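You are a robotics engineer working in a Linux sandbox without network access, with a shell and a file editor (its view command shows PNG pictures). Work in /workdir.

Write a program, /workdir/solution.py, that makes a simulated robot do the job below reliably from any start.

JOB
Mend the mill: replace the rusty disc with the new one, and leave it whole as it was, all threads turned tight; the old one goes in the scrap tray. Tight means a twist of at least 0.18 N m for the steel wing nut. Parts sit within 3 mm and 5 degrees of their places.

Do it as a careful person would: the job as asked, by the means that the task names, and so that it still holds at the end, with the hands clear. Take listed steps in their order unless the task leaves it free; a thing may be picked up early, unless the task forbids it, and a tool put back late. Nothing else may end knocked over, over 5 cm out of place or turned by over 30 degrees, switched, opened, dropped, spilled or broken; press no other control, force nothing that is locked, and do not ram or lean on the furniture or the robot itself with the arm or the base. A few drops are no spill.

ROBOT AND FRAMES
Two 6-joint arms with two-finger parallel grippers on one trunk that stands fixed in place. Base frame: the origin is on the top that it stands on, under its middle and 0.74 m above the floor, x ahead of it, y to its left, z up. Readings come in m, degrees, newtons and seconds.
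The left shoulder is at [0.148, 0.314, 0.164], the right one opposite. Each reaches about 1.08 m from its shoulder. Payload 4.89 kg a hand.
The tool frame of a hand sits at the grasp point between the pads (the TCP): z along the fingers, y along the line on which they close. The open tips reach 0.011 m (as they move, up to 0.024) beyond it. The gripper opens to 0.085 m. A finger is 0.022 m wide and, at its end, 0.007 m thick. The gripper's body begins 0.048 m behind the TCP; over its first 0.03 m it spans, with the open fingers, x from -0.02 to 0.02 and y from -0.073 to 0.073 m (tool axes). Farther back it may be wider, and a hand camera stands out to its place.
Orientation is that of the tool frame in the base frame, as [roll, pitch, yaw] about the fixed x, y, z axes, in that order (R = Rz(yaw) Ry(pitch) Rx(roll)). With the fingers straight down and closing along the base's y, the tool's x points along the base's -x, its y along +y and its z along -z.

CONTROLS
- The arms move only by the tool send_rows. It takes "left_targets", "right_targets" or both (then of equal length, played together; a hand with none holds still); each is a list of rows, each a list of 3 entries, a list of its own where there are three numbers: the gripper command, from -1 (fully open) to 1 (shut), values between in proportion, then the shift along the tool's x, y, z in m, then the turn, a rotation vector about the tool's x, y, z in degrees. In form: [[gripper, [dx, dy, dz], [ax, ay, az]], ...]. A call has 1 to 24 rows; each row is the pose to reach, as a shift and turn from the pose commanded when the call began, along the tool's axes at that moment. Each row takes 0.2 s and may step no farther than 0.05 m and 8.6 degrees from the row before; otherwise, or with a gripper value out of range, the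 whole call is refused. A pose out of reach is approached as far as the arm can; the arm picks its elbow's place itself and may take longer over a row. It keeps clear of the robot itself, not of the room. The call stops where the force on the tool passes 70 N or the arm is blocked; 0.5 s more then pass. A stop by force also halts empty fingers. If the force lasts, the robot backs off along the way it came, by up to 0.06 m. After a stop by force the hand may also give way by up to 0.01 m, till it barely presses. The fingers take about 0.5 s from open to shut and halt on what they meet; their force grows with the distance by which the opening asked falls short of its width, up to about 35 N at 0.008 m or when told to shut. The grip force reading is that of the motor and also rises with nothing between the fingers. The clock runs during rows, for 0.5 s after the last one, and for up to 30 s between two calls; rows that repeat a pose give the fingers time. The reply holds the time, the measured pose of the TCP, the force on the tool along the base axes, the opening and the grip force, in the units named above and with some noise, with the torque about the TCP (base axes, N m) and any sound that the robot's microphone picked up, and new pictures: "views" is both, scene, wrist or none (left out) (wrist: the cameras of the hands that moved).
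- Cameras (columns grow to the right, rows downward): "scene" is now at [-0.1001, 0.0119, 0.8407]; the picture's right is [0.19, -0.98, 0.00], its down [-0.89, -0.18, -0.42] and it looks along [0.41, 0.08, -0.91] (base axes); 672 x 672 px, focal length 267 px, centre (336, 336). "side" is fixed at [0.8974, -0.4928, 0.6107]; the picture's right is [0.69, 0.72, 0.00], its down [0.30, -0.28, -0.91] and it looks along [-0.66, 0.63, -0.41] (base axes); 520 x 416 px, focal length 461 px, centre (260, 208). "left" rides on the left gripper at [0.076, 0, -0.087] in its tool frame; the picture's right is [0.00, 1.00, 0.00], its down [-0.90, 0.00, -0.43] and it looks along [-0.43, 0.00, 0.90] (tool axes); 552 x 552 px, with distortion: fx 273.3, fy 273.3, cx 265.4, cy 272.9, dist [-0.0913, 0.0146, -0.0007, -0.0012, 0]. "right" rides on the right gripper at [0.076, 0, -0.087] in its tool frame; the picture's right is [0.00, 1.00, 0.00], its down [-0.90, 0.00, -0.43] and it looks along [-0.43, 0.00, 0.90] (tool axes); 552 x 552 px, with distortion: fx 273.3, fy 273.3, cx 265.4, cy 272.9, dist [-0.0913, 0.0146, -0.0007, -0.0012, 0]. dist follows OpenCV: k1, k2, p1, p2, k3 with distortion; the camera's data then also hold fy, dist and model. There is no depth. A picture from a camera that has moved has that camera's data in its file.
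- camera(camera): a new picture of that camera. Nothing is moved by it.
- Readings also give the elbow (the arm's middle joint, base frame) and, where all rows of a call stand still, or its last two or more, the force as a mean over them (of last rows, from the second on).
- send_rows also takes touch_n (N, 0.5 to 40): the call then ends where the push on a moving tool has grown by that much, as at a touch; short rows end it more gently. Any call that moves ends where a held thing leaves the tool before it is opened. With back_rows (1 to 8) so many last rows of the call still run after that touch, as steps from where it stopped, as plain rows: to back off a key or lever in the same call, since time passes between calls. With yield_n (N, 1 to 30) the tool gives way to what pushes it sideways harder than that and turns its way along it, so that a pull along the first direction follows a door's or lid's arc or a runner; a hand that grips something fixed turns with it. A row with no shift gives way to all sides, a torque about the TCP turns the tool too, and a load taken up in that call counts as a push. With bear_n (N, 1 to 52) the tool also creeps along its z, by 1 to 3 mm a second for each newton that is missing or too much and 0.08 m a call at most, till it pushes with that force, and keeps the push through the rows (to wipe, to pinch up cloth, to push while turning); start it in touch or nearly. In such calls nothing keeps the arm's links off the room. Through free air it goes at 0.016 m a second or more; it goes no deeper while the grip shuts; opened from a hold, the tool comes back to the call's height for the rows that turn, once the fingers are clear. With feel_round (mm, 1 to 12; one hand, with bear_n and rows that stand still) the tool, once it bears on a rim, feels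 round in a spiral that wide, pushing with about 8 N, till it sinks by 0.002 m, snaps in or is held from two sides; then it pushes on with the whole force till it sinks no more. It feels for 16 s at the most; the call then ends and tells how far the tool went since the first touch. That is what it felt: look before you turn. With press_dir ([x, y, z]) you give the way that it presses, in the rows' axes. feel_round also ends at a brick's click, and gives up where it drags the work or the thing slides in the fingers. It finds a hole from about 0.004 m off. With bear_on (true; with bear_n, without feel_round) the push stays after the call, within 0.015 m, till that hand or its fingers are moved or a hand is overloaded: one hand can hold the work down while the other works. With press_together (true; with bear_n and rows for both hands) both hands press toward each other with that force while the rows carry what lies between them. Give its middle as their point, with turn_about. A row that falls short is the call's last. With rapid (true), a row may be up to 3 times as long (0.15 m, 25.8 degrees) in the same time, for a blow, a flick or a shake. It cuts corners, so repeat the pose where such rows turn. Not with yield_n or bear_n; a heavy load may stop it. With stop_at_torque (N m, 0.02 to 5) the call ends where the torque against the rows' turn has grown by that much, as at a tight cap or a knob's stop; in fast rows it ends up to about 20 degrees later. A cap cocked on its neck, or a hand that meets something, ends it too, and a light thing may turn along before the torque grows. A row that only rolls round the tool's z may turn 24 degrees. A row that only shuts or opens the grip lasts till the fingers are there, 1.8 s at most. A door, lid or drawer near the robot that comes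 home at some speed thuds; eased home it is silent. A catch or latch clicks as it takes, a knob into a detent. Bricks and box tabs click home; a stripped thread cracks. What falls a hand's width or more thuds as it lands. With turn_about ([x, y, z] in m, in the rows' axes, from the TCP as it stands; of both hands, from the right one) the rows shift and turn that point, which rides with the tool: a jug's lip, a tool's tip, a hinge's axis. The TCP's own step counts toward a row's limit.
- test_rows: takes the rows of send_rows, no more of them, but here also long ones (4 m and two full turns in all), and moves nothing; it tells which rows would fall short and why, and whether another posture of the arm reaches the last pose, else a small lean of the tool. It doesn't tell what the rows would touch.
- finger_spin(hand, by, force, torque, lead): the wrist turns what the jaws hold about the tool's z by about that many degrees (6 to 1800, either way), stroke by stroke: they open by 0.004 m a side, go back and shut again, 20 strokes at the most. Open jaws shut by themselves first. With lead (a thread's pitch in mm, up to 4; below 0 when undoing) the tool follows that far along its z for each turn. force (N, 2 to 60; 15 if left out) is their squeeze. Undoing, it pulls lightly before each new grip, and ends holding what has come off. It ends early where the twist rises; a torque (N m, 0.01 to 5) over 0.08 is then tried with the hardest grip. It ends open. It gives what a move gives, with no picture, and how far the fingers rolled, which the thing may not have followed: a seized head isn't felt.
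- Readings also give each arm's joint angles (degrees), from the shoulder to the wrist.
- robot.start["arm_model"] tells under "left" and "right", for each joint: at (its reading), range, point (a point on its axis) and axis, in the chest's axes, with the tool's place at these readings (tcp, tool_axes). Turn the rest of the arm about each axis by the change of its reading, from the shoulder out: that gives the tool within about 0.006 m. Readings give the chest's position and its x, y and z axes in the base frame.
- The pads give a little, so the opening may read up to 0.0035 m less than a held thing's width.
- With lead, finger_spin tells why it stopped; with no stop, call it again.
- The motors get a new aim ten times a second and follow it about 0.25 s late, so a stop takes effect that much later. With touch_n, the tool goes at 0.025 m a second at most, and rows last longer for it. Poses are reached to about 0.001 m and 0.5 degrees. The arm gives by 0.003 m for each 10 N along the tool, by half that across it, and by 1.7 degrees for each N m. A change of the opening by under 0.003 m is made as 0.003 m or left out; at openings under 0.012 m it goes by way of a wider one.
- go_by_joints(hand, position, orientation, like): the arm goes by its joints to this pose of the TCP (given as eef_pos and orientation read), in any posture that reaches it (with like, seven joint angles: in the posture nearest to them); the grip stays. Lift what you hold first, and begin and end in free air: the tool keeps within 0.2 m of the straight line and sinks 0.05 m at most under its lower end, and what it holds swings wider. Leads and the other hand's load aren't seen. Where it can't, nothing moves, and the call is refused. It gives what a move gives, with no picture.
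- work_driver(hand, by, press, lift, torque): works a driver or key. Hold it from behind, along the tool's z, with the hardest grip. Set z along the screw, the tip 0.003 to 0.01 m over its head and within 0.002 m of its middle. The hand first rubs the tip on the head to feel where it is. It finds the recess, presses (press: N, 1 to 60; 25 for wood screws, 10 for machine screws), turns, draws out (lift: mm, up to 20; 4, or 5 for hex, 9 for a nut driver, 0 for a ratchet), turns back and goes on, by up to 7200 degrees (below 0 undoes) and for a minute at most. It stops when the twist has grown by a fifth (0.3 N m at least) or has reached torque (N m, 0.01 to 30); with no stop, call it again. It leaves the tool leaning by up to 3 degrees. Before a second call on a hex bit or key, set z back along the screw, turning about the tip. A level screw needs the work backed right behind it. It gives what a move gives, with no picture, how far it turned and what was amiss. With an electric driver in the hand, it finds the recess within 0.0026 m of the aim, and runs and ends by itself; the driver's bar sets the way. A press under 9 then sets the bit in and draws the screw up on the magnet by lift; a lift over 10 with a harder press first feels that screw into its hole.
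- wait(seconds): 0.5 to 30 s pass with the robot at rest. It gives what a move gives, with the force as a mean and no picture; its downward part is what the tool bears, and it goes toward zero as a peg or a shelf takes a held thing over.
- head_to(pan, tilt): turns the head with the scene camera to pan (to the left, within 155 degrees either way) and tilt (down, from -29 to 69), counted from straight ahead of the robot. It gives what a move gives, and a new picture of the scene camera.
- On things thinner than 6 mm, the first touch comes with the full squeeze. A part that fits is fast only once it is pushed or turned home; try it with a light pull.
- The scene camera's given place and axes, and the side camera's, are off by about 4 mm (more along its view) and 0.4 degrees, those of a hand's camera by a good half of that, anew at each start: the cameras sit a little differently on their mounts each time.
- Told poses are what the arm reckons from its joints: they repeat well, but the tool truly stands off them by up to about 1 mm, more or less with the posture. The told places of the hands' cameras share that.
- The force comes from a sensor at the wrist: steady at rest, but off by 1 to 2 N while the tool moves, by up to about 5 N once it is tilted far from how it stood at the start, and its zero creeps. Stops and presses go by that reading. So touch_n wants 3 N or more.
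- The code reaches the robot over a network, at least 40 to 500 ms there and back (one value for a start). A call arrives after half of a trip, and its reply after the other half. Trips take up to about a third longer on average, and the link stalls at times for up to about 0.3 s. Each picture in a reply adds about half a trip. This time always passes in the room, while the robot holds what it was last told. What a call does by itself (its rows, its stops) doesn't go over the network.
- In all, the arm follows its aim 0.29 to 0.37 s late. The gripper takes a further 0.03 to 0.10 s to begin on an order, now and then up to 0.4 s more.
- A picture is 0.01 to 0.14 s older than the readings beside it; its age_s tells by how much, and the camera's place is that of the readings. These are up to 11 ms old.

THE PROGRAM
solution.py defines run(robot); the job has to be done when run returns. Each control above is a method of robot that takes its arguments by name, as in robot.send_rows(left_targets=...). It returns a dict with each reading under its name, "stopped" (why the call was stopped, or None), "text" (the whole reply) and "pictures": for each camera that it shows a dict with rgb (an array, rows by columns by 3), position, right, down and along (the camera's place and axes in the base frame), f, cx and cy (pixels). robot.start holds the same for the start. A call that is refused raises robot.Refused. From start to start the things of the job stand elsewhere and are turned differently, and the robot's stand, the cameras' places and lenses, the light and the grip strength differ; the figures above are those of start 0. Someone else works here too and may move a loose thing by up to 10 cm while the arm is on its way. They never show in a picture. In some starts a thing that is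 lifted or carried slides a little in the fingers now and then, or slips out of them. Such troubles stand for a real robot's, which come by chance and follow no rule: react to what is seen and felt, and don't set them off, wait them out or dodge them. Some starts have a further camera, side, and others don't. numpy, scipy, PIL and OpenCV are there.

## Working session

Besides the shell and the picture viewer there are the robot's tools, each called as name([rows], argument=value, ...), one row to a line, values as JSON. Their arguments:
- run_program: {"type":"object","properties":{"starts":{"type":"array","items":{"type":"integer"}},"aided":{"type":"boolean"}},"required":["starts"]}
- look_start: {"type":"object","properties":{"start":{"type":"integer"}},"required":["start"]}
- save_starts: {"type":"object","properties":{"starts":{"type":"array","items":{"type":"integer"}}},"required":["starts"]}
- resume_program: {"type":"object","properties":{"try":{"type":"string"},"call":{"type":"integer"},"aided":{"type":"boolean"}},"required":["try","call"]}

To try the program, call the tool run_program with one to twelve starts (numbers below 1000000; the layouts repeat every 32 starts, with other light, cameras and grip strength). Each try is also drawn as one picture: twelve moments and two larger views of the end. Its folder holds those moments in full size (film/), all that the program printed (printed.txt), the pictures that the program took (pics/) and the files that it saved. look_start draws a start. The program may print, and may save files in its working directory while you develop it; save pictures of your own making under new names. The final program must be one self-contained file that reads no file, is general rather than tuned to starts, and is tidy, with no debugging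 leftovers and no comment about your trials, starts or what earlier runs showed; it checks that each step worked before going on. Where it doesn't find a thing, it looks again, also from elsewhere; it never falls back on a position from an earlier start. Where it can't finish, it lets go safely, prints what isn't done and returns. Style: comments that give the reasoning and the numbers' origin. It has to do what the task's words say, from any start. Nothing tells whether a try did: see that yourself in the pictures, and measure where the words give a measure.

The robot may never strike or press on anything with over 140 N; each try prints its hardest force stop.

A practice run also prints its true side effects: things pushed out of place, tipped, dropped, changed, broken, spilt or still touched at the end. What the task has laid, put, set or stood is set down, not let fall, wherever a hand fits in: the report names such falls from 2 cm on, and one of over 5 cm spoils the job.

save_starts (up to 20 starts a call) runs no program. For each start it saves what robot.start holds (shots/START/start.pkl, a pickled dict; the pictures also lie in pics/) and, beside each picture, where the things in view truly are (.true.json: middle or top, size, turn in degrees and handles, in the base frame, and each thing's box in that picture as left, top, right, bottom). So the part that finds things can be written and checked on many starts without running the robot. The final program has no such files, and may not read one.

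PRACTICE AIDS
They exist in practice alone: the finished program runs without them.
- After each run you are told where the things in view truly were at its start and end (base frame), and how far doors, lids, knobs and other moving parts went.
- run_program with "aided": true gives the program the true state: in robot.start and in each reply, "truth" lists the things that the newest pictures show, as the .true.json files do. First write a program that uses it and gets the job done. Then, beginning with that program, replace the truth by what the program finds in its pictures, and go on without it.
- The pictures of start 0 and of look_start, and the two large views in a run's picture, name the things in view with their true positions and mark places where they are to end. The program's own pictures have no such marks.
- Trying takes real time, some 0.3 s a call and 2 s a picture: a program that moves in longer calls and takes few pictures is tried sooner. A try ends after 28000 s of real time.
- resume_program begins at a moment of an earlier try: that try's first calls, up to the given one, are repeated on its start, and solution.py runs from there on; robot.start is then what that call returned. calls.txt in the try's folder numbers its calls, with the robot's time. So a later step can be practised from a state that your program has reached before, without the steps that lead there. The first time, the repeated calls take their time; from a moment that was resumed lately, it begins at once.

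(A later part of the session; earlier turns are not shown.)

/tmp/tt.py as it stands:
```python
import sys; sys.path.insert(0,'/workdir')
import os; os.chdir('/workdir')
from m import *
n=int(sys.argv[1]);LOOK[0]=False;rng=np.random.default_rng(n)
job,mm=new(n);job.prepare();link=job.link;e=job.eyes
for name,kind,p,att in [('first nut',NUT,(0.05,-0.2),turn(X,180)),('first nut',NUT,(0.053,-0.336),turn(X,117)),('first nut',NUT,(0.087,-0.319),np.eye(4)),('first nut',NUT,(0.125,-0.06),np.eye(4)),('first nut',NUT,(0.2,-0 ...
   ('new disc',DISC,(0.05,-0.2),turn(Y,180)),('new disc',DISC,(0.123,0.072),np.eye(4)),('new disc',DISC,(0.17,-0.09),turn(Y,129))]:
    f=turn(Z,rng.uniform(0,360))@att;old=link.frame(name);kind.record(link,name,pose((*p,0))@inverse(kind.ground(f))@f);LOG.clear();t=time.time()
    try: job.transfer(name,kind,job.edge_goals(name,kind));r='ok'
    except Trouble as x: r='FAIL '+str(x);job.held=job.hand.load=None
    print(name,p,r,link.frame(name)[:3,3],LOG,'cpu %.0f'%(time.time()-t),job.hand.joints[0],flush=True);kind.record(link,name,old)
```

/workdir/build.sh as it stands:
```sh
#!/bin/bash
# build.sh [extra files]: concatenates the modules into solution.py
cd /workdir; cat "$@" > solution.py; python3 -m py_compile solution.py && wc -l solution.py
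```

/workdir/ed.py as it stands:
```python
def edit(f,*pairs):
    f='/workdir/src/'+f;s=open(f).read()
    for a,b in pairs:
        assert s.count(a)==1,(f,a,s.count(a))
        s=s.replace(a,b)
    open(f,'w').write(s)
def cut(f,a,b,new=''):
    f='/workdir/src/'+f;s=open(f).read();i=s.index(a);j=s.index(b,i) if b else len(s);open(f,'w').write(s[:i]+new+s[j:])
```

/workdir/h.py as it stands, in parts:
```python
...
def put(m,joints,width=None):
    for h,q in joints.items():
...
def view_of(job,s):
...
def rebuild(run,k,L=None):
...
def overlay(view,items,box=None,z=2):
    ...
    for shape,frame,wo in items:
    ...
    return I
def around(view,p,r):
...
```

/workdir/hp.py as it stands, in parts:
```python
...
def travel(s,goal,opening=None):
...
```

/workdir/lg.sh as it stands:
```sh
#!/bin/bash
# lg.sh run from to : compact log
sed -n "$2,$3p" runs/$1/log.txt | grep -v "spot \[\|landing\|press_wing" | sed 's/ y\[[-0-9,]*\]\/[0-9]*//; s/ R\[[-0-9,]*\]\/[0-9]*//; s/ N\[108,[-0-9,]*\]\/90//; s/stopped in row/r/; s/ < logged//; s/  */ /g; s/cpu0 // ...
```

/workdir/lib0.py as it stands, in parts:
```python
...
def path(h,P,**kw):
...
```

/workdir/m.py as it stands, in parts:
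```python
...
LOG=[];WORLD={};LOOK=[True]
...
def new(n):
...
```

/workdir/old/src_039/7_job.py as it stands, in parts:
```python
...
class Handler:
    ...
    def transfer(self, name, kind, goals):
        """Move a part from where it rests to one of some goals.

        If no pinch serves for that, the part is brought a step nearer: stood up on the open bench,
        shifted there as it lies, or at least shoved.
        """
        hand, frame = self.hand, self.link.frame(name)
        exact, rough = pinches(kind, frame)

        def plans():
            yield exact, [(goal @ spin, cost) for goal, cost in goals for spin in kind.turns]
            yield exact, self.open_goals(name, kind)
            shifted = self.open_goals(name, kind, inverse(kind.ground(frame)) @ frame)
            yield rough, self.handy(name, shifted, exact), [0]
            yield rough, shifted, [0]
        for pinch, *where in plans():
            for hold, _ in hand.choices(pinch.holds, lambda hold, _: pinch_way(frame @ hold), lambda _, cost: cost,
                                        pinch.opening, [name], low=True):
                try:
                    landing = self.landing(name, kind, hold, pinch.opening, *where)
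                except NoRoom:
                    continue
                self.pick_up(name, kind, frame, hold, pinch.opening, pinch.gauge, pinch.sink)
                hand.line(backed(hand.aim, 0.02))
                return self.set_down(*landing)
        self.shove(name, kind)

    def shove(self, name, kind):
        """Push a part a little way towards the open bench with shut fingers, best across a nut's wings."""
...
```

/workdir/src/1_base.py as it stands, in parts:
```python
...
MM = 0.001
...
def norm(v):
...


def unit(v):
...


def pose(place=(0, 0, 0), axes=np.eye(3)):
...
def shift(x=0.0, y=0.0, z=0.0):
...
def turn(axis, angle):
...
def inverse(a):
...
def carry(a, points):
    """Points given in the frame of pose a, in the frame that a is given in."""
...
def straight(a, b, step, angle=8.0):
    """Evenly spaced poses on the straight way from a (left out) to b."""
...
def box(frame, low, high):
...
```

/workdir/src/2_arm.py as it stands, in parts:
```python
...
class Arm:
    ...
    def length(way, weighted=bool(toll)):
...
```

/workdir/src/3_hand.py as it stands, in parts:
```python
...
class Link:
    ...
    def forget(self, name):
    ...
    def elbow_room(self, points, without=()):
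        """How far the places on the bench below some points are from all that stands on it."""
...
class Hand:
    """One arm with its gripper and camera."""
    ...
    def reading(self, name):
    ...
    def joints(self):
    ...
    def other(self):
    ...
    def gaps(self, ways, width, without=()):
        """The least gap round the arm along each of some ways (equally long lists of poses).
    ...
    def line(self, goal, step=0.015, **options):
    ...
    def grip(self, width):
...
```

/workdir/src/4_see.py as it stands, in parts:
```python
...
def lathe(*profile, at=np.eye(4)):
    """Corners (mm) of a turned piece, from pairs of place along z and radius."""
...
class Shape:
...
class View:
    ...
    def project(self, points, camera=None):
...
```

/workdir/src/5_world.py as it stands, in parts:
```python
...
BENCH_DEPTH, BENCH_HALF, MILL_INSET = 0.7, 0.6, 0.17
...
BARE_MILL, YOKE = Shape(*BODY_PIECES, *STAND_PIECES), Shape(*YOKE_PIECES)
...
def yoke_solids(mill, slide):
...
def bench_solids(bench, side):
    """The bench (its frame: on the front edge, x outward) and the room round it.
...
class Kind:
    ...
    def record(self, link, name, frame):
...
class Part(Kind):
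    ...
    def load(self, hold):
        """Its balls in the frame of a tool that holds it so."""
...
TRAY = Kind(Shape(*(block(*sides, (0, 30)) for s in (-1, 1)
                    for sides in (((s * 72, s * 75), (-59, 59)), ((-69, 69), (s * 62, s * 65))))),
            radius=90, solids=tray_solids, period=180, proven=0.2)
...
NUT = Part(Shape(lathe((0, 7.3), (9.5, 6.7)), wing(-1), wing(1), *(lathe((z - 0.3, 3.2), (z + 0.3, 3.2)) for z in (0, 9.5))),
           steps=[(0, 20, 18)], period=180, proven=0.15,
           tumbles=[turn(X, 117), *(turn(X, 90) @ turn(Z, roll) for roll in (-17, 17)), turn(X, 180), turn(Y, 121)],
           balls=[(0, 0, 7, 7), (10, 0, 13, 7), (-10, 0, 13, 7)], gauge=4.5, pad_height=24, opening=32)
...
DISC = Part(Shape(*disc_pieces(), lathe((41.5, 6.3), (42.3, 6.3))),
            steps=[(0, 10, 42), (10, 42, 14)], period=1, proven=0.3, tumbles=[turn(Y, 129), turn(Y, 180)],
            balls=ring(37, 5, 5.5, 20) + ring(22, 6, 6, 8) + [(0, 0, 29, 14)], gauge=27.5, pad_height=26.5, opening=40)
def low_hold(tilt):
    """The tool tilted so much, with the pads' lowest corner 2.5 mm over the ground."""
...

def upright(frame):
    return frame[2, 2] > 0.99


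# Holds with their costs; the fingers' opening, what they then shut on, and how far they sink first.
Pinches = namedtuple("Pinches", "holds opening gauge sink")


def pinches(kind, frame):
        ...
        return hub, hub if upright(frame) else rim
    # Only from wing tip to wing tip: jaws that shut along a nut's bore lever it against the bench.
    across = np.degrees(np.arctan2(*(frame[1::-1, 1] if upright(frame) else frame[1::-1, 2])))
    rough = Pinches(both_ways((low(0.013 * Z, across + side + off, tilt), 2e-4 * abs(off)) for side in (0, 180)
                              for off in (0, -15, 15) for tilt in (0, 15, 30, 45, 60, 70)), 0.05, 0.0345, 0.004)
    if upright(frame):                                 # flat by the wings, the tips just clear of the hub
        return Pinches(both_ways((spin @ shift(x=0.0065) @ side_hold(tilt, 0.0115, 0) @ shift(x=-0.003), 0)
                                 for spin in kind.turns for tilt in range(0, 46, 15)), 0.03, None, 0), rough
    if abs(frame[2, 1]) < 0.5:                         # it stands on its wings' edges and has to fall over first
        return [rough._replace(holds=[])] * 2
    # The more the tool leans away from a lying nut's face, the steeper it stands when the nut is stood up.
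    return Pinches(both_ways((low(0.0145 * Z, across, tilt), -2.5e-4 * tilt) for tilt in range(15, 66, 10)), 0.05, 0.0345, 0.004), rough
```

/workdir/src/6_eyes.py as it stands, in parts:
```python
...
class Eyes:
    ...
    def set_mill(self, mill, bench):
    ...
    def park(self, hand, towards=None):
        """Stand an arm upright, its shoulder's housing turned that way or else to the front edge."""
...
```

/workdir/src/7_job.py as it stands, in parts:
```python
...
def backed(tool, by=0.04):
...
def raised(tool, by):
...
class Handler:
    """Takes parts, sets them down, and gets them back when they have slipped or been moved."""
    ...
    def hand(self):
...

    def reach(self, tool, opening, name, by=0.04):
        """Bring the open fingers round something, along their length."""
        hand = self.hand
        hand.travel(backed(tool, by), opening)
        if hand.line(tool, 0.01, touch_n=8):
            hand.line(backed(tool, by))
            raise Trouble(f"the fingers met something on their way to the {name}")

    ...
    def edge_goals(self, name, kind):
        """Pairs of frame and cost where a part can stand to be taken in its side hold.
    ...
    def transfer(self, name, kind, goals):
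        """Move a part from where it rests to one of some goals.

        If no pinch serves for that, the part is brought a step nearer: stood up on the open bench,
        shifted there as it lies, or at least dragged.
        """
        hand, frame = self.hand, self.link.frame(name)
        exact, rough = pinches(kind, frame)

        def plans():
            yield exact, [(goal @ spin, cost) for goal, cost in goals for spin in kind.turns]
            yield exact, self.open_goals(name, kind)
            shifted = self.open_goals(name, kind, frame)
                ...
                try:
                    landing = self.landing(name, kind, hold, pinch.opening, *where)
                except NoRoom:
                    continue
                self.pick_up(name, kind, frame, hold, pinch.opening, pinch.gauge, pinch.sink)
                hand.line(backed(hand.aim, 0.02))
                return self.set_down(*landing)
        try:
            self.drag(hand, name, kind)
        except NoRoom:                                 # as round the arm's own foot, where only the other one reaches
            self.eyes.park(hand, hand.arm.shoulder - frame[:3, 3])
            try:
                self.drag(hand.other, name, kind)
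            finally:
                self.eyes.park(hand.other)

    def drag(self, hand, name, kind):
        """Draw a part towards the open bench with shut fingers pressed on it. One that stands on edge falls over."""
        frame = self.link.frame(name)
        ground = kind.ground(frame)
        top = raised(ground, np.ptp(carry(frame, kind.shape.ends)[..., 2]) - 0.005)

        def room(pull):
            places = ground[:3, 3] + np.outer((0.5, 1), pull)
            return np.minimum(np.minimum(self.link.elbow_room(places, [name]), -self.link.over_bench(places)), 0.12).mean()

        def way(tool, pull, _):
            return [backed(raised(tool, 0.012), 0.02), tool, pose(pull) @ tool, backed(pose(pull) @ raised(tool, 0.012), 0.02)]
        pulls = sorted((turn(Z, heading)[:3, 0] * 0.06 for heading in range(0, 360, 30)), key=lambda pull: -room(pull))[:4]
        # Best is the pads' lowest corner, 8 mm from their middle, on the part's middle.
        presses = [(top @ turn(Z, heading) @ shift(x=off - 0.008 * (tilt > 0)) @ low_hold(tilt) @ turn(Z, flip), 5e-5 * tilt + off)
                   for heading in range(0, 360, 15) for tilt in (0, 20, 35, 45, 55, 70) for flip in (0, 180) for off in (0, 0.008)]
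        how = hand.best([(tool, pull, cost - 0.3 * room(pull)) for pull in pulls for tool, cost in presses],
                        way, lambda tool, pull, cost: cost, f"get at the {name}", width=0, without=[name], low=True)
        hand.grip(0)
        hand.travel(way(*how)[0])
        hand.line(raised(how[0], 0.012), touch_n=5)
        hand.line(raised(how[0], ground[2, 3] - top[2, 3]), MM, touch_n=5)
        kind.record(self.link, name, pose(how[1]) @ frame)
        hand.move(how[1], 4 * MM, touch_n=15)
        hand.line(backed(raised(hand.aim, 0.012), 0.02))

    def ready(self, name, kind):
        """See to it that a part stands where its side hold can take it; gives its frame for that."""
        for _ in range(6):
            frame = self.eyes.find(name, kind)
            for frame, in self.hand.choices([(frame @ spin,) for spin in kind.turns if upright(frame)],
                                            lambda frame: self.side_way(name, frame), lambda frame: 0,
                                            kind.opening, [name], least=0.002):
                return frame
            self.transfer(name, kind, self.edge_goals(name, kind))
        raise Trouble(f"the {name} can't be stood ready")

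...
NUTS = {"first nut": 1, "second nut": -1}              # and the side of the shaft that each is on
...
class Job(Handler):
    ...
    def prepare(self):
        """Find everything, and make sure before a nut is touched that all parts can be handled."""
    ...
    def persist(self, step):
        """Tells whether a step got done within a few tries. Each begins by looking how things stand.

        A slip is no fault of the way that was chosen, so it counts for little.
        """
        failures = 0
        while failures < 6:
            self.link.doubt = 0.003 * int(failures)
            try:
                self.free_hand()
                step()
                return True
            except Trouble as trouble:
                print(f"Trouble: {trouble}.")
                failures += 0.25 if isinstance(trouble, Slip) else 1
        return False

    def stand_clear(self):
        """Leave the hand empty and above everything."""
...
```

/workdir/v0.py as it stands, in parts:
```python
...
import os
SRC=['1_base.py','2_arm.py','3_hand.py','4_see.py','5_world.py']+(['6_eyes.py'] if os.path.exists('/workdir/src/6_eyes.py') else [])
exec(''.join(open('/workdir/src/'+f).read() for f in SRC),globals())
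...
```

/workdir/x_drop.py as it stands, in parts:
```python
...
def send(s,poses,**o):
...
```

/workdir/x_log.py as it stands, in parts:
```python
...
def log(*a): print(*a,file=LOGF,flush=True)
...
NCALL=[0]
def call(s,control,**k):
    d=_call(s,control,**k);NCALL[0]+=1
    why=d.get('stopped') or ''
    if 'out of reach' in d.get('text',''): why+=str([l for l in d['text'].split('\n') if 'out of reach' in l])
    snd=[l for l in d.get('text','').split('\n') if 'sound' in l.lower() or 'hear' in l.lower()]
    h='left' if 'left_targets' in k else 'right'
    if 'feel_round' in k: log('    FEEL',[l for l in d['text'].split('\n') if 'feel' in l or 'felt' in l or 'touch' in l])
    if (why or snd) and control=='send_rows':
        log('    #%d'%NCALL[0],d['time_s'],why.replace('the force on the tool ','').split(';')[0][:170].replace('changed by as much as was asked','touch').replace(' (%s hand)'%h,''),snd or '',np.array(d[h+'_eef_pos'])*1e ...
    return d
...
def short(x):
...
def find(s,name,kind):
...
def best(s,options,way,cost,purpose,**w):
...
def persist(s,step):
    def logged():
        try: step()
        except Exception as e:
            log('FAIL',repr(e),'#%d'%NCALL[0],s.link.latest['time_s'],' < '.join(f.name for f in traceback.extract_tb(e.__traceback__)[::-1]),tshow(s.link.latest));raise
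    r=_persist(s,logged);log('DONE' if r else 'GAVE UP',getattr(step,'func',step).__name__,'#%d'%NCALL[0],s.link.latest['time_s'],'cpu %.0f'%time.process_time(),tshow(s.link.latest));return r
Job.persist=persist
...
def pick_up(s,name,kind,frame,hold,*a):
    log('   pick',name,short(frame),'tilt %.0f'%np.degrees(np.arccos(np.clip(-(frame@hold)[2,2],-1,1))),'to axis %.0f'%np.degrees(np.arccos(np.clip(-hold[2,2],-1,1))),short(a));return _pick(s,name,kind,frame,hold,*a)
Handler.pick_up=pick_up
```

```bash
cd /workdir; python3 - <<'E'
from ed import *
cut('7_job.py','    def drag(self, hand, name, kind):','    def ready(self, name, kind):','''    def drag(self, hand, name, kind):
        """Draw a part towards the open bench with shut fingers pressed on it.

        A nut that stands on its wings' edges is only swept over, from the side.
        """
        frame = self.link.frame(name)
        ground, sweep = kind.ground(frame), kind is NUT and on_edge(frame)
        top = raised(ground, np.ptp(carry(frame, kind.shape.ends)[..., 2]) - 0.005)

        def room(pull):
            places = ground[:3, 3] + np.outer((0.5, 1), pull)
            return np.minimum(np.minimum(self.link.elbow_room(places, [name]), -self.link.over_bench(places)), 0.12).mean()

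        def way(tool, pull, _):
            return [backed(raised(tool, 0.012), 0.02), tool, pose(pull) @ tool, backed(pose(pull) @ raised(tool, 0.012), 0.02)]
        pulls = ([side * 0.028 * frame[:3, 1] for side in (-1, 1)] if sweep else
                 sorted((turn(Z, heading)[:3, 0] * 0.06 for heading in range(0, 360, 30)), key=lambda pull: -room(pull))[:4])
        # Best is the pads' lowest corner, 8 mm from their middle, on the part's middle.
        presses = [(top @ turn(Z, heading) @ shift(x=off - 0.008 * (tilt > 0)) @ low_hold(tilt) @ turn(Z, flip), 5e-5 * tilt + off)
                   for heading in range(0, 360, 15) for tilt in (0, 20, 35, 45, 55, 70) for flip in (0, 180) for off in (0, 0.008)]
        tool, pull, _ = how = hand.best(
            [(pose(-pull * sweep) @ tool, pull, cost - 0.3 * room(pull)) for pull in pulls for tool, cost in presses],
            way, lambda tool, pull, cost: cost, f"get at the {name}", width=0, without=[name], low=True)
        hand.grip(0)
        hand.travel(way(*how)[0])
        felt = hand.line(raised(tool, 0.012), touch_n=5) or hand.line(raised(tool, 0 if sweep else -0.008), MM, touch_n=5)
        kind.record(self.link, name, pose(pull) @ frame)
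        press = {"bear_n": 6, "press_dir": (-Z @ hand.aim[:3, :3]).tolist()} if felt else {}
        hand.send([hand.aim] * 4 + straight(hand.aim, pose(pull) @ hand.aim, 3 * MM), touch_n=20, **press)
        hand.line(backed(raised(hand.aim, 0.012), 0.02))

''')
edit('5_world.py',('''def upright(frame):
    return frame[2, 2] > 0.99
''','''def upright(frame):
    return frame[2, 2] > 0.99


def on_edge(frame):
    """Whether a nut stands on its wings' edges."""
    return abs(frame[2, 1]) < 0.5 and not upright(frame)
'''),("    if abs(frame[2, 1]) < 0.5:                         # it stands on its wings' edges and has to fall over first","    if on_edge(frame):                                 # it has to fall over first"))
edit('7_job.py',("while failures < 6:","while failures < 9:"),("self.link.doubt = 0.003 * int(failures)","self.link.doubt = 0.003 * min(int(failures), 5)"))
E
cat ed.py
cat > mkres.py <<'E'
# mkres.py run call firststep : writes x_res.py, which restores the program's state from the last picture before that call
import sys,sh2,numpy as np
run,call,first=sys.argv[1],int(sys.argv[2]),int(sys.argv[3]);L=sh2.load(run);s=[x for x in L if x['call']<=call][-1]
leaf=next(t for x in L for t in x['truth'] if 'leaflet' in t['name'])
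A=lambda a:'np.array(%s)'%np.round(a,7).tolist()
open('x_res.py','w').write(f'''
def run(robot):
    job=Job(robot);e=job.eyes;link=job.link;e.hand=link.hands[{s['hand']!r}];e.hand.mount_error={A(s['mount'])};e.hand.opening=round(e.hand.width,3)
    e.set_mill({A(s['mill'])},{A(s['bench'])})
    link.things['room']=bench_solids(e.bench,np.sign(e.hand.arm.shoulder@e.bench[:3,1]));link.over_bench=box(e.bench,(-BENCH_DEPTH,-BENCH_HALF,-1),(0,BENCH_HALF,2))
    link.things['clutter']=[box(pose(({leaf['centre'][0]},{leaf['centre'][1]},0))@turn(Z,{leaf['yaw']}),(-.24,-.13,0),(.24,.13,.28))]
    sv,fi=Eyes.survey,Eyes.find;Eyes.survey=lambda s:0;Eyes.find=lambda *a:0;job.prepare();Eyes.survey,Eyes.find=sv,fi
    for n in ['rusty disc',*NUTS]: link.forget(n)
    for n,f in {{{','.join('%r:%s'%(n,A(f)) for n,f in s['frames'].items())}}}.items():
        if n=='yoke': job.slide=(inverse(e.mill)@f)[2,3];link.record('yoke',YOKE,f,yoke_solids(e.mill,job.slide))
        elif n!='mill': (NUT if 'nut' in n else DISC if 'disc' in n else TRAY).record(link,n,f)
    steps=job.steps()[{first}:]
    while steps and job.persist(steps[0][1]): del steps[0]
    job.stand_clear();print(len(steps),'steps left')
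''')
print(s['call'],s['tag'],list(s['frames']))
E
python3 mkres.py 043_start150 401 9; ./build.sh src/*.py x_log.py x_res.py; python3 /tmp/tt.py 1
```

```text
def edit(f,*pairs):
    f='/workdir/src/'+f;s=open(f).read()
    for a,b in pairs:
        assert s.count(a)==1,(f,a,s.count(a))
        s=s.replace(a,b)
    open(f,'w').write(s)
def cut(f,a,b,new=''):
    f='/workdir/src/'+f;s=open(f).read();i=s.index(a);j=s.index(b,i) if b else len(s);open(f,'w').write(s[:i]+new+s[j:])
401 find second nut ['mill', 'yoke', 'tray', 'rusty disc', 'new disc', 'first nut', 'second nut']
2132 solution.py
first nut (0.05, -0.2) ok [ 0.05 -0.17  0.02] ['get:(0.05 -0.23),(-0.00 0.03),-13|15'] cpu 1 46.25871499302514
first nut (0.053, -0.336) ok [ 0.   -0.3   0.01] ['get:(0.04 -0.33),(-0.05 0.03),-4|1'] cpu 10 165.00000000000006
first nut (0.087, -0.319) ok [-0.   -0.14  0.  ] ['set:(-0.00 -0.14),0|10'] cpu 6 111.54408941133511
first nut (0.125, -0.06) ok [ 0.09 -0.11  0.  ] ['get:(0.14 -0.07),(-0.03 -0.05),-19|14'] cpu 4 -2.7837438858411474
first nut (0.2, -0.07) ok [ 0.19 -0.13  0.01] ['get:(0.20 -0.07),(-0.00 -0.06),-14|3'] cpu 3 20.251290239178815
new disc (0.05, -0.2) ok [ 0.11 -0.2   0.04] ['get:(0.05 -0.20),(0.06 0.00),-34|15'] cpu 2 26.590546649127646
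new disc (0.123, 0.072) ok [-0.   -0.14  0.  ] ['set:(-0.00 -0.14),0|18'] cpu 11 109.92177400774659
new disc (0.17, -0.09) ok [ 0.15 -0.15  0.04] ['get:(0.17 -0.09),(-0.03 -0.05),-21|22'] cpu 3 23.521369673920844
```

```bash
cd /workdir; cat > x_t2.py <<'E'
_drag=Handler.drag
def drag(s,hand,name,kind):
    f=s.link.frame(name);_drag(s,hand,name,kind)
    log('   DRAG',hand.name,name,short(f),'->',short(s.link.frame(name)),'tilt %.0f'%np.degrees(np.arccos(-hand.aim[2,2])),'#%d'%NCALL[0],s.link.latest['text'][:0])
Handler.drag=drag
_send=Hand.send
def send(s,p,**o):
    r=_send(s,p,**o)
    if 'bear_n' in o: log('    BEAR',s.pose[:3,3]*1e3,s.reading('wrist_force'),s.link.latest['stopped'])
    return r
Hand.send=send
def steps(job):
    def probe(i):
        job.link.doubt=.004*i;job.eyes.find('second nut',NUT)
        if i==4:
            job.eyes.park(job.hand,job.hand.arm.shoulder-job.link.frame('second nut')[:3,3]);job.drag(job.hand.other,'second nut',NUT);job.eyes.park(job.hand.other)
        else: job.drag(job.hand,'second nut',NUT)
    return [('',None)]*9+[('',partial(probe,i)) for i in range(5)]+[('',lambda:job.eyes.find('second nut',NUT))]
Job.steps=steps
E
./build.sh src/*.py x_log.py x_res.py x_t2.py
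```

```text
2151 solution.py
```

resume_program(try="043_start150", call=401, aided=true)

```text
start 150: the program ran to its end; ended at 1154 s after 161 calls; force stops 0; side effects: none; picture: runs/044_start150/film.png
truly, at the start (base frame, m): new disc middle [0.03, -0.12, 0.021], turned -133.0 degrees; mill yoke middle [0.092, 0.0, 0.124], turned 180.0 degrees; steel wing nut middle [0.066, -0.06, 0.125], turned 177.0 degrees; steel wing nut middle [0.066, 0.06, 0.125], turned 177.0 degrees; rusty disc middle [0.108, 0.0, 0.124], turned 0.0 degrees; nix scrap top [0.127, 0.254, 0.004], turned -103.0 degrees; leaflet middle [0.368, 0.323, 0.133], turned -102.0 degrees
truly, at the end (base frame, m): new disc middle [0.108, 0.0, 0.124], turned -90.0 degrees; mill yoke middle [0.093, 0.0, 0.124], turned -51.0 degrees; steel wing nut middle [0.133, -0.167, 0.007], turned 63.0 degrees; steel wing nut middle [0.066, 0.06, 0.125], turned 90.0 degrees; rusty disc middle [0.137, 0.254, 0.025], turned -155.0 degrees; nix scrap top [0.127, 0.254, 0.004], turned -103.0 degrees; hand mill crank middle [0.315, -0.001, 0.053], turned to 0.0 degrees (shut 0.0, open 360.0)
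truly, parts that move: hand mill crank turns from 0 (shut) to 360 (open) degrees: 0 at the start, 0 to 0 on the way, 0 at the end
solution.py:2136: RuntimeWarning: invalid value encountered in arccos
  log('   DRAG',hand.name,name,short(f),'->',short(s.link.frame(name)),'tilt %.0f'%np.degrees(np.arccos(-hand.aim[2,2])),'#%d'%NCALL[0],s.link.latest['text'][:0])
0 steps left
```

```bash
cd /workdir; ./lg.sh 044_start150 1 60 200 | grep -v "handle the"
```

```text
 refused #3 [ 63.2 -4. 135.1] choices right hand would fall short: row 18 (row 18: the arm would meet the robot's body; short by 0.005 m and 0.0 degrees; no c
 refused #4 [ 63.1 -3.4 135.3] choices right hand would fall short: row 15, 18 (row 15: the arm would meet the robot's body; short by 0.004 m and 0.0 degrees; 
 find second nut <[ 160.2 -150.1 20. ] up-1.00 y-21> err [-0.8 -0.1 0.2] views 7 proof 0.34 #34 895.5
 best get at the second nut (<[ 170.4 -124. 42. ] up-1.00 y-105>,.,-0.0336) gap 17
 DRAG right second nut <[ 160.2 -150.1 20. ] up-1.00 y-21> -> <[ 150.1 -176.2 20. ] up-1.00 y-21> tilt nan #42 
DONE probe #42 914.4 cpu 19 n[155,-164,8]/90 n[66,60,125]/90
 find second nut <[ 152. -173.6 7.3] up0.00 y164> err [-0.2 -0.1 -0.7] views 3 proof 0.41 #55 931.0
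 best get at the second nut (<[ 155. -163.9 38.6] up-0.94 y-135>,.,-0.035) gap 13
 #61 944.8 r 15: touch [ 155.4 -163. 39.7] [0.5, -1.3, 1.5] 0.0
 BEAR [ 185.9 -216.2 33.7] [ 0.8 -0.2 0.5] None
 DRAG right second nut <[ 152. -173.6 7.3] up0.00 y164> -> <[ 182. -225.5 7.3] up0.00 y164> tilt 20 #64 
DONE probe #64 953.7 cpu 25 n[154,-182,10]/0 n[66,60,125]/90
 find second nut <[ 153.1 -182.4 0.3] up1.00 y18> err [-0.9 -0.4 0.1] views 3 proof 0.35 #78 970.9
 best get at the second nut (<[ 153.2 -182.2 44.3] up-0.94 y-105>,.,-0.035) gap 18
 DRAG right second nut <[ 153.1 -182.4 0.3] up1.00 y18> -> <[ 93.1 -182.4 0.3] up1.00 y18> tilt 20 #86 
DONE probe #86 992.8 cpu 31 n[135,-164,7]/90 n[66,60,125]/90
 find second nut <[ 144. -168.7 7.3] up0.00 y-111> err [-0.2 -1.1 0.3] views 3 proof 0.48 #100 1013.2
 best get at the second nut (<[ 134.8 -165.1 36.3] up-1.00 y-30>,.,-0.036) gap 12
 #106 1028.3 r 14: touch [ 135.2 -165.8 37.9] [-0.3, 0.0, 1.6] 0.0
 BEAR [ 76.7 -164.7 23.9] [3. 0.3 5.5] None
 DRAG right second nut <[ 144. -168.7 7.3] up0.00 y-111> -> <[ 84. -168.7 7.3] up0.00 y-111> tilt 1 #108 
DONE probe #108 1035.7 cpu 39 n[131,-164,6]/117 n[66,60,125]/90
 find second nut <[ 138.8 -169. 10.8] up-0.45 y-115> err [-0.1 -1.3 0.3] views 3 proof 0.38 #123 1061.0
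 best get at the second nut (<[ 130.9 -165.6 41.3] up-0.94 y105>,.,-0.035) gap 15
 #136 1099.0 r 16: touch [ 131.2 -166.4 41.4] [-1.0, 0.2, 2.4] 0.0
 BEAR [ 101.2 -217.7 26.3] [0.3 2.8 3.8] None
 DRAG left second nut <[ 138.8 -169. 10.8] up-0.45 y-115> -> <[ 108.8 -220.9 10.8] up-0.45 y-115> tilt 20 #138 
DONE probe #143 1119.7 cpu 53 n[133,-167,7]/90 n[66,60,125]/90
 find second nut <[ 142.2 -172.4 7.3] up0.00 y-116> err [ 0.3 -1.2 0.3] views 3 proof 0.40 #157 1146.4
DONE <lambda> #157 1146.4 cpu 59 n[133,-167,7]/90 n[66,60,125]/90
```

```bash
cd /workdir; sed -n '/def shove/,/def ready/p' old/src_039/7_job.py; grep -h -A3 "best shove\|best push\|best get" runs/042_*/log.txt | grep -v spot | cut -c1-200 | head -30; (python3 dm.py 1 nl > /tmp/a.txt &  python3 dm.py 1 ds > /tmp/b.txt; wait); cat /tmp/a.txt /tmp/b.txt
```

```text
    def shove(self, name, kind):
        """Push a part a little way towards the open bench with shut fingers, best across a nut's wings."""
        hand, frame = self.hand, self.link.frame(name)
        ground = kind.ground(frame)

        def room(point):
            return min(self.link.elbow_room(point, [name]), -self.link.over_bench(point), 0.12)

        def way(push, aside, tilt):
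            start = pose(-(kind.radius + 0.022) * unit(push)) @ ground @ turn(Z, aside) @ low_hold(tilt)
            end = pose(push + 0.012 * unit(push)) @ start
            return [backed(start), start, end, backed(end)]
        pushes = [turn(Z, heading)[:3, 0] * 0.04 for heading in range(0, 360, 30)]
        options = list(product([push for push in pushes if room(ground[:3, 3] + push) > min(room(ground[:3, 3]), 0.06)],
                               range(0, 360, 30), (0, 20, 40, 60)))
        options = [option for option, gap in zip(options, hand.gaps([way(*option)[:2] for option in options], 0)) if gap > 0]
        how = hand.best(options, way,
                        lambda push, _, tilt: 5e-5 * tilt - 0.3 * room(ground[:3, 3] + push) - 0.2 * abs(push @ frame[:3, 1]),
                        f"get at the {name}", width=0, without=[name], low=True)
        self.reach(way(*how)[1], 0, name)
        kind.record(self.link, name, pose(how[0]) @ frame)
        hand.line(way(*how)[2], 3 * MM, touch_n=10)
        hand.line(backed(hand.aim))

    def ready(self, name, kind):
   best get at the new disc (.,330,20) gap 3
   find new disc <[ 136.7 -221.4   36.7] up-0.63 y-25> err [-0.1 -1.4 -0.6] views 3 proof 0.48 #103 170.2
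   best get at the new disc (.,330,40) gap 4
   find new disc <[ 107.6 -243.9   36.7] up-0.63 y-10> err [ 0.4 -0.1 -0.6] views 3 proof 0.51 #125 210.9
   best set down the new disc (<[   3.  -243.1   36.7] up-0.63 y-10>,0,-0.0184) gap 44
--
   best get at the rusty disc (.,150,20) gap 0
   find tray <[246.3 192.9   0. ] up1.00 y76> err [ 0.3 -0.1 11. ] views 3 proof 0.43 #579 972.6
--
   best get at the second nut (.,0,40) gap 4
   find second nut <[149.7 192.    7.3] up0.00 y19> err [-0.1  1.7  0.3] views 3 proof 0.56 #610 1195.4
   best set down the second nut (<[205.5  21.3   0. ] up1.00 y-180>,0,-0.0179) gap 9
-0.07 b++++++##+#+###++###bXXXb+++#+##### | X...................+dX+s..........
-0.05 +#b+#b++#+b+++++b b++   dd#+++##### | ..X..X....#.....b b..   d+.........
-0.02 dXX+XXXXb##+++#+   dd    #b#b+##bb+ | XXX.XXXd+.......   bb    .+.#...bb.
 0.00 XddX    Xb+++##    d     b++##+d  + | XXXX    #+.....    +     b.....d  .
 0.03 XdX      Xb#++++   dd    b++++s     | XXX      #+.....   +b    d....#    
 0.05 XdX      X##++#b+bb+bX  bb#bb  b+d  | XXX      d.....b.bb.bd  XX.bb  b.d 
 0.08 XdX      Xb++#+##+bddXXXd+bb  d+++X | XXX      Xb.......++#XXXX.dd  d...d
 0.10 XdX      X+++##+#+bd#XXXd+X+  #+X+d | XXX      b........#d.dXXX.X.  ..#.d
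 0.13 dddX    Xb#+#+#++#++bXXXbbb+X dddd  | XXXX    bb..........bddXXXX.+ d+#d 
 0.15 dd+bXXXXb+#++##+##bbd    dbXd  d  s | XX.#bbb+b.........#+#    XXX+  d  X
 0.18 d#d#b#b++++++####++b      bsdX   d+ | X.b.b.+............+      XX+d   X.
 0.20 d++##b+##+###++####+      d+X+XXXX# | X....+..............      X.#.dXdX.
 0.23 d++b+#b++++###++####      XXXXddXXd | X..+..+.............      XXXdd+ddd
 0.25 dbbbb#++#+##########b    XXXXddX    | XXd+#...............b    XXXd+sd   
 0.28 b++##+##+#######+#++#d  XXXXX       | X....................d  XXXXX      
 0.30 ++++++##+++###+#####+d  XX          | .....................d  XX         
-0.07 ###################### X########### | ...................... X...........
-0.05 #####################    ########## | .....................    ..........
-0.02 ####    ############      ######  # | ....    ............      ......  .
 0.00 d##      ###########      #####     | X..      ...........      .....    
 0.03 d#X       ##########      ###       | X.X       ..........      ...      
 0.05 d#        ###########    ###    #   | X.        ...........    ...    .  
 0.08 d#        ############XX###    ###  | X.        ............XX...    ... 
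 0.10 d#X       ############XX###   ####  | X.X       ............#X...   .... 
 0.13 d##      ############    ###   ##   | X..      ............    ...   ..  
 0.15 ###bX  X############      ###       | ...##  #............      ...      
 0.18 ###################       ###     # | ...................       ...     .
 0.20 ###################       ####  d## | ...................       ....  #..
 0.23 ####################      dX######  | ....................      d#...... 
 0.25 ####################      XX#d      | ....................      X#.#     
 0.28 #####################    XX         | .....................    X#        
 0.30 #####################               | .....................              
```

```bash
cd /workdir; python3 - <<'E'
from ed import *
cut('7_job.py','    def drag(self, hand, name, kind):','    def ready(self, name, kind):','''    def shove(self, hand, name, kind):
        """Push a part towards the open bench with shut fingers. A nut that stands on edge is pushed over."""
        frame = self.link.frame(name)
        ground = kind.ground(frame)

        def room(push):
            places = ground[:3, 3] + np.outer((0.3, 0.6, 1), push)
            return np.minimum(np.minimum(self.link.elbow_room(places, [name]), -self.link.over_bench(places)), 0.12).mean()

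        def way(start, push, back, _):
            end = pose(push + back * unit(push)) @ start
            return [backed(start, 0.03), start, end, backed(end, 0.03)]
        pushes = [turn(Z, heading)[:3, 0] * 0.045 for heading in range(0, 360, 30)]
        if kind is NUT and on_edge(frame):
            pushes = [push / 2 for push in pushes if abs(unit(push) @ frame[:3, 1]) > 0.8]
        # The fingers start so far back from the part and push along its middle, or a little aside of it.
        options = [(pose(aside * np.cross(Z, unit(push)) - (kind.radius + 0.011 + back) * unit(push)) @ ground @ turn(Z, heading)
                    @ low_hold(tilt) @ turn(Z, flip), push, back, 5e-5 * tilt + abs(aside) - 0.3 * gain)
                   for push, gain in zip(pushes, map(room, pushes)) if gain > min(room(0 * Z) - 0.002, 0.06)
                   for heading, tilt, flip, back, aside
                   in product(range(0, 360, 20), (0, 25, 45, 65), (0, 180), (0, 0.012), (0, -0.007, 0.007))]
        options = [option for option, gap in zip(options, hand.gaps([way(*option)[:2] for option in options], 0)) if gap > 0]
        how = hand.best(options, way, lambda *option: option[-1], f"get at the {name}", width=0, without=[name], low=True)
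        hand.grip(0)
        self.reach(how[0], 0, name, 0.03, hand)
        kind.record(self.link, name, pose(how[1]) @ frame)
        hand.line(way(*how)[2], 3 * MM, touch_n=10)
        hand.line(backed(hand.aim, 0.03))

''')
edit('7_job.py',("self.drag(hand, name, kind)","self.shove(hand, name, kind)"),("self.drag(hand.other, name, kind)","self.shove(hand.other, name, kind)"),("or at least dragged","or at least shoved"),
('''    def reach(self, tool, opening, name, by=0.04):
        """Bring the open fingers round something, along their length."""
        hand = self.hand
''','''    def reach(self, tool, opening, name, by=0.04, hand=None):
        """Bring the fingers to something, along their length."""
        hand = hand or self.hand
'''))
E
cat > /tmp/t3.py <<'E'
import sys; sys.path.insert(0,'/workdir')
import os; os.chdir('/workdir')
from m import *
n=int(sys.argv[1]);LOOK[0]=False;rng=np.random.default_rng(n)
job,mm=new(n);job.prepare();link=job.link;e=job.eyes;job.ready('new disc',DISC);link.forget('new disc')
name,kind='first nut',NUT;home=job.hand.joints;oh=job.hand.other.joints
rests=[r for r in NUT.rests if upright(r) or abs(r[2,1])>.5]
for a in map(int,sys.argv[2].split(',')):
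  for r in (.083,.095,.11):
    put(mm,{job.hand.name:home,job.hand.other.name:oh});link.latest=mm.d
    for h in link.hands.values(): h.aim=h.pose
    p=np.array([.06,-.42,0])+r*turn(Z,a)[:3,0];kind.record(link,name,pose(p)@rests[rng.integers(len(rests))]);t=time.time();out=[]
    for k in range(5):
        LOG.clear()
        try: job.transfer(name,kind,job.edge_goals(name,kind))
        except Trouble as x: out.append('FAIL '+str(x)[:30]);job.held=job.hand.load=None;break
        out.append(LOG[-1][:3]+('O' if job.hand.joints[3]==120 or abs(job.hand.joints[2]-30)<.1 else '')+LOG[-1][LOG[-1].index('|'):])
        if LOG[-1][:3]=='set': break
    print(a,r,p[:2],out,'cpu %.0f'%(time.time()-t),flush=True)
E
(python3 /tmp/t3.py 1 30,60,90 > /tmp/a.txt 2>&1 &  python3 /tmp/t3.py 1 120,150,180 > /tmp/b.txt 2>&1; wait); cat /tmp/a.txt /tmp/b.txt
```

```text
30 0.083 [ 0.13 -0.38] ['getO|4', 'get|3', 'get|4', 'get|4', 'set|5'] cpu 25
30 0.095 [ 0.14 -0.37] ['get|3', 'set|9'] cpu 5
30 0.11 [ 0.16 -0.36] ['get|4', 'get|4', 'set|5'] cpu 9
60 0.083 [ 0.1  -0.35] ['getO|2', 'get|4', 'get|4', 'set|7'] cpu 17
60 0.095 [ 0.11 -0.34] ['get|3', 'set|11'] cpu 5
60 0.11 [ 0.12 -0.32] ['get|4', 'get|4', 'set|8'] cpu 7
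90 0.083 [ 0.06 -0.34] ['FAIL there is no room to get at the'] cpu 4
90 0.095 [ 0.06 -0.32] ['get|3', 'get|4', 'get|4', 'set|7'] cpu 10
90 0.11 [ 0.06 -0.31] ['get|4', 'set|5'] cpu 6
120 0.083 [ 0.02 -0.35] ['getO|3', 'get|3', 'set|7'] cpu 16
120 0.095 [ 0.01 -0.34] ['get|3', 'get|4', 'get|3', 'set|8'] cpu 11
120 0.11 [ 0.01 -0.32] ['set|8'] cpu 3
150 0.083 [-0.01 -0.38] ['getO|3', 'get|3', 'get|4', 'get|4', 'set|9'] cpu 24
150 0.095 [-0.02 -0.37] ['get|3', 'set|7'] cpu 12
150 0.11 [-0.04 -0.36] ['get|4', 'set|7'] cpu 8
180 0.083 [-0.02 -0.42] ['getO|1', 'get|4', 'set|8'] cpu 96
180 0.095 [-0.04 -0.42] ['get|3', 'get|4', 'set|7'] cpu 11
180 0.11 [-0.05 -0.42] ['get|4', 'get|4', 'get|4', 'set|7'] cpu 6
```

```bash
cd /workdir; python3 - <<'E'
from ed import *
edit('7_job.py',('''        pushes = [turn(Z, heading)[:3, 0] * 0.045 for heading in range(0, 360, 30)]
        if kind is NUT and on_edge(frame):
            pushes = [push / 2 for push in pushes if abs(unit(push) @ frame[:3, 1]) > 0.8]
''','''        pushes = [turn(Z, heading)[:3, 0] * length for heading in range(0, 360, 30) for length in (0.02, 0.05)]
        if kind is NUT and on_edge(frame):
            pushes = [push for push in pushes[::2] if abs(unit(push) @ frame[:3, 1]) > 0.8]
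'''),('''        options = [(pose(aside * np.cross(Z, unit(push)) - (kind.radius + 0.011 + back) * unit(push)) @ ground @ turn(Z, heading)
                    @ low_hold(tilt) @ turn(Z, flip), push, back, 5e-5 * tilt + abs(aside) - 0.3 * gain)
                   for push, gain in zip(pushes, map(room, pushes)) if gain > min(room(0 * Z) - 0.002, 0.06)
                   for heading, tilt, flip, back, aside
                   in product(range(0, 360, 20), (0, 25, 45, 65), (0, 180), (0, 0.012), (0, -0.007, 0.007))]
''','''        tools = [(ground @ turn(Z, heading) @ low_hold(tilt) @ turn(Z, flip), 5e-5 * tilt)
                 for heading, tilt, flip in product(range(0, 360, 20), (0, 25, 45, 65), (0, 180))]
        options = []
        for push, back, aside in product(pushes, (0, 0.012), (0, -0.007, 0.007)):
            gain, offset = room(push), pose(aside * np.cross(Z, unit(push)) - (kind.radius + 0.011 + back) * unit(push))
            if gain > min(room(0 * Z) - 0.002, 0.06):
                options += [(offset @ tool, push, back, cost + abs(aside) - 0.3 * gain) for tool, cost in tools]
'''))
E
(python3 /tmp/t3.py 1 45,75,90 > /tmp/a.txt 2>&1 &  python3 /tmp/t3.py 1 95,105,135 > /tmp/b.txt 2>&1; wait); cat /tmp/a.txt /tmp/b.txt
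```

```text
45 0.083 [ 0.12 -0.36] ['getO|4', 'get|4', 'set|7'] cpu 17
45 0.095 [ 0.13 -0.35] ['get|3', 'get|4', 'set|9'] cpu 9
45 0.11 [ 0.14 -0.34] ['get|4', 'get|4', 'get|3', 'set|7'] cpu 12
75 0.083 [ 0.08 -0.34] ['FAIL there is no room to get at the'] cpu 5
75 0.095 [ 0.08 -0.33] ['get|2', 'set|8'] cpu 6
75 0.11 [ 0.09 -0.31] ['set|8'] cpu 3
90 0.083 [ 0.06 -0.34] ['FAIL there is no room to get at the'] cpu 4
90 0.095 [ 0.06 -0.32] ['get|3', 'get|4', 'get|4', 'set|9'] cpu 10
90 0.11 [ 0.06 -0.31] ['get|4', 'set|5'] cpu 6
95 0.083 [ 0.05 -0.34] ['getO|1', 'FAIL there is no room to get at the'] cpu 13
95 0.095 [ 0.05 -0.33] ['get|4', 'get|4', 'set|8'] cpu 8
95 0.11 [ 0.05 -0.31] ['get|4', 'set|8'] cpu 6
105 0.083 [ 0.04 -0.34] ['getO|0', 'get|4', 'set|7'] cpu 15
105 0.095 [ 0.04 -0.33] ['get|2', 'set|8'] cpu 7
105 0.11 [ 0.03 -0.31] ['set|8'] cpu 3
135 0.083 [ 0.   -0.36] ['getO|1', 'get|4', 'set|9'] cpu 18
135 0.095 [-0.01 -0.35] ['get|3', 'get|4', 'set|9'] cpu 8
135 0.11 [-0.02 -0.34] ['get|4', 'get|3', 'set|5'] cpu 12
```

```bash
cd /workdir; python3 - <<'E'
from h import *
L=sh2.load('042_start99')
idx=[i for i,s in enumerate(L) if s['tag'].startswith('find') and 'nut' in s['tag']]
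out=[]
for i in idx:
    s=L[i];t=[x for x in s['truth'] if 'nut' in x['name'] and abs(x['centre'][1]+.336)<.01]
    if t and norm(np.array(s['pic']['position'])-t[0]['centre'])<.26: out.append(i)
print(out[:10])
job,_=rebuild('042_start99',out[0],L);ims=[]
for i in out[:2]:
    v=view_of(job,L[i]);I=overlay(v,[(Shape(lathe((0,70),(1,70))),pose((.06,-.42,0)),list(job.link.shapes))],around(v,(.053,-.336,0),130),2);ims.append(I)
    d=ImageDraw.Draw(I);b=around(v,(.053,-.336,0),130)
    for a in range(0,360,6):
        u,w=(v.project(np.array([.06,-.42,0])+.07*turn(Z,a)[:3,0])-b[:2])*2;d.ellipse([u-1,w-1,u+1,w+1],fill=(255,0,0))
M=Image.new('RGB',(1040,520));[M.paste(I,(520*k,0)) for k,I in enumerate(ims)];M.save('/tmp/s.png')
E
```

```text
[20, 22, 23, 26, 27, 45, 46, 47, 48, 49]
```

View /tmp/s.png

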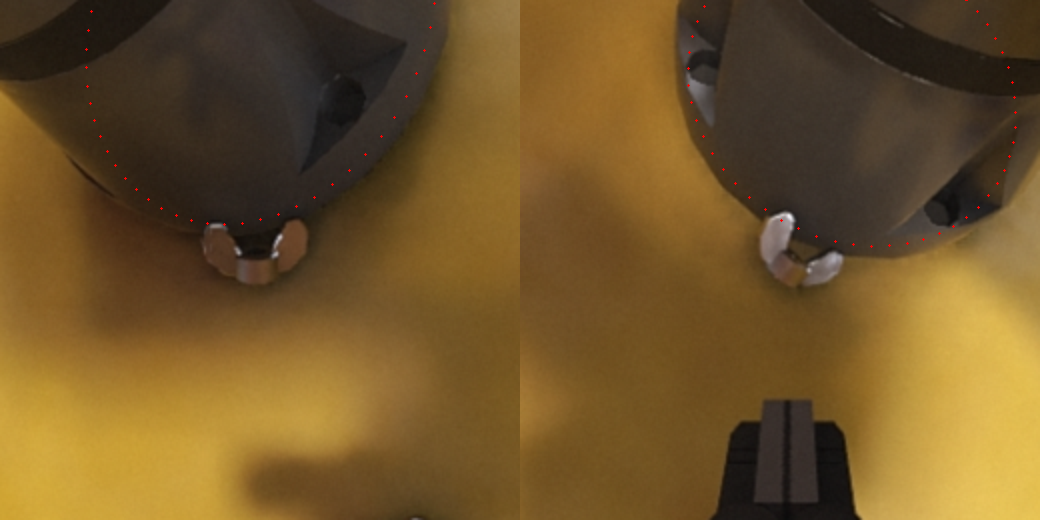

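```bash
cd /workdir; n=$(grep -n "FAIL" runs/042_start99/log.txt | head -1 | cut -d: -f1); ./lg.sh 042_start99 $((n-9)) $((n+3)) 250; echo; grep -h "missed\|met something" runs/03[3-9]*/log.txt runs/04[0-3]*/log.txt | grep FAIL | cut -c1-70 | sed 's/#.*//' | sort | uniq -c; cat nat.py | head -30
```

```text
 let_go [] #142 270.4 w 31.9 N[-6,-139,21]/0 n[66,40,125]/90 n[-7,-239,10]/0
 find first nut <[ -5.9 -239.7 0. ] up1.00 y180> err [ 1.1 -0.7 -0.1] views 1 proof 0.18 #147 277.7
DONE undo_nut #148 277.7 cpu 44 N[-6,-139,21]/0 n[66,40,125]/90 n[-7,-239,10]/0
 on_axis second nut (0,0) views 2 match 0.51 #158 N[-6,-139,21]/0 n[66,40,125]/90 n[-7,-239,10]/0
 best set down the second nut (<[ -21.2 -299.6 0. ] up1.00 y-150>,0,-0.00814) gap 12
 best turn the second nut (-5) gap 2
 clasp ['second nut'] #180 358.6 w 3.5 N[-6,-139,21]/0 n[60,40,125]/90 n[-7,-239,10]/0
 #184 370.3 r 24: the held thing left the tool ['heard: thud'] [ 18.8 -266.2 142.1] [-2.4, -0.3, 1.1] 0.0
FAIL Slip('a part slipped out of the fingers') #185 371.2 check_load < send < send < travel < set_down < take_off < remove_nut < undo_nut N[-6,-139,21]/0 n[49,-337,11]/61 n[-7,-239,10]/0

      5 FAIL Trouble('the fingers met something on their way to the new disc')
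      1 FAIL Trouble('the fingers missed the first nut') 
      1 FAIL Trouble('the fingers missed the new disc') 
      3 FAIL Trouble('the fingers missed the second nut') 
import re,glob,numpy as np
for f in sorted(glob.glob('/workdir/runs/0[234]*/log.txt')):
    L=open(f).read().split('\n');part='?'
    for i,l in enumerate(L):
        m=re.search(r"clasp \['(.*?)'",l)
        if m: part=m.group(1)
        if 'left the tool' in l and 'FAIL' not in l:
            p=re.search(r'\[ *(-?[\d.]+) +(-?[\d.]+) +(-?[\d.]+) *\]',l)
            nx=next((x for x in L[i+1:i+60] if x.strip().startswith('find '+part)),'')
            q=re.search(r'<\[ *(-?[\d.]+) +(-?[\d.]+) +(-?[\d.]+) *\] (up\S+)',nx)
            via=re.findall(r'< (take_off|put_on|transfer)',L[i+1])
            if p: print(f.split('/')[-2][:12].replace('start',''),part[-4:].strip(),via[:1],[int(float(x)) for x in p.groups()],'->',q and [int(float(x)) for x in q.groups()[:2]],q and q.group(4),q and 'd=%d'%np.hypot(float(p.group(1))-float(q.group(1)),float(p.group(2))-float(q.group(2))))
```

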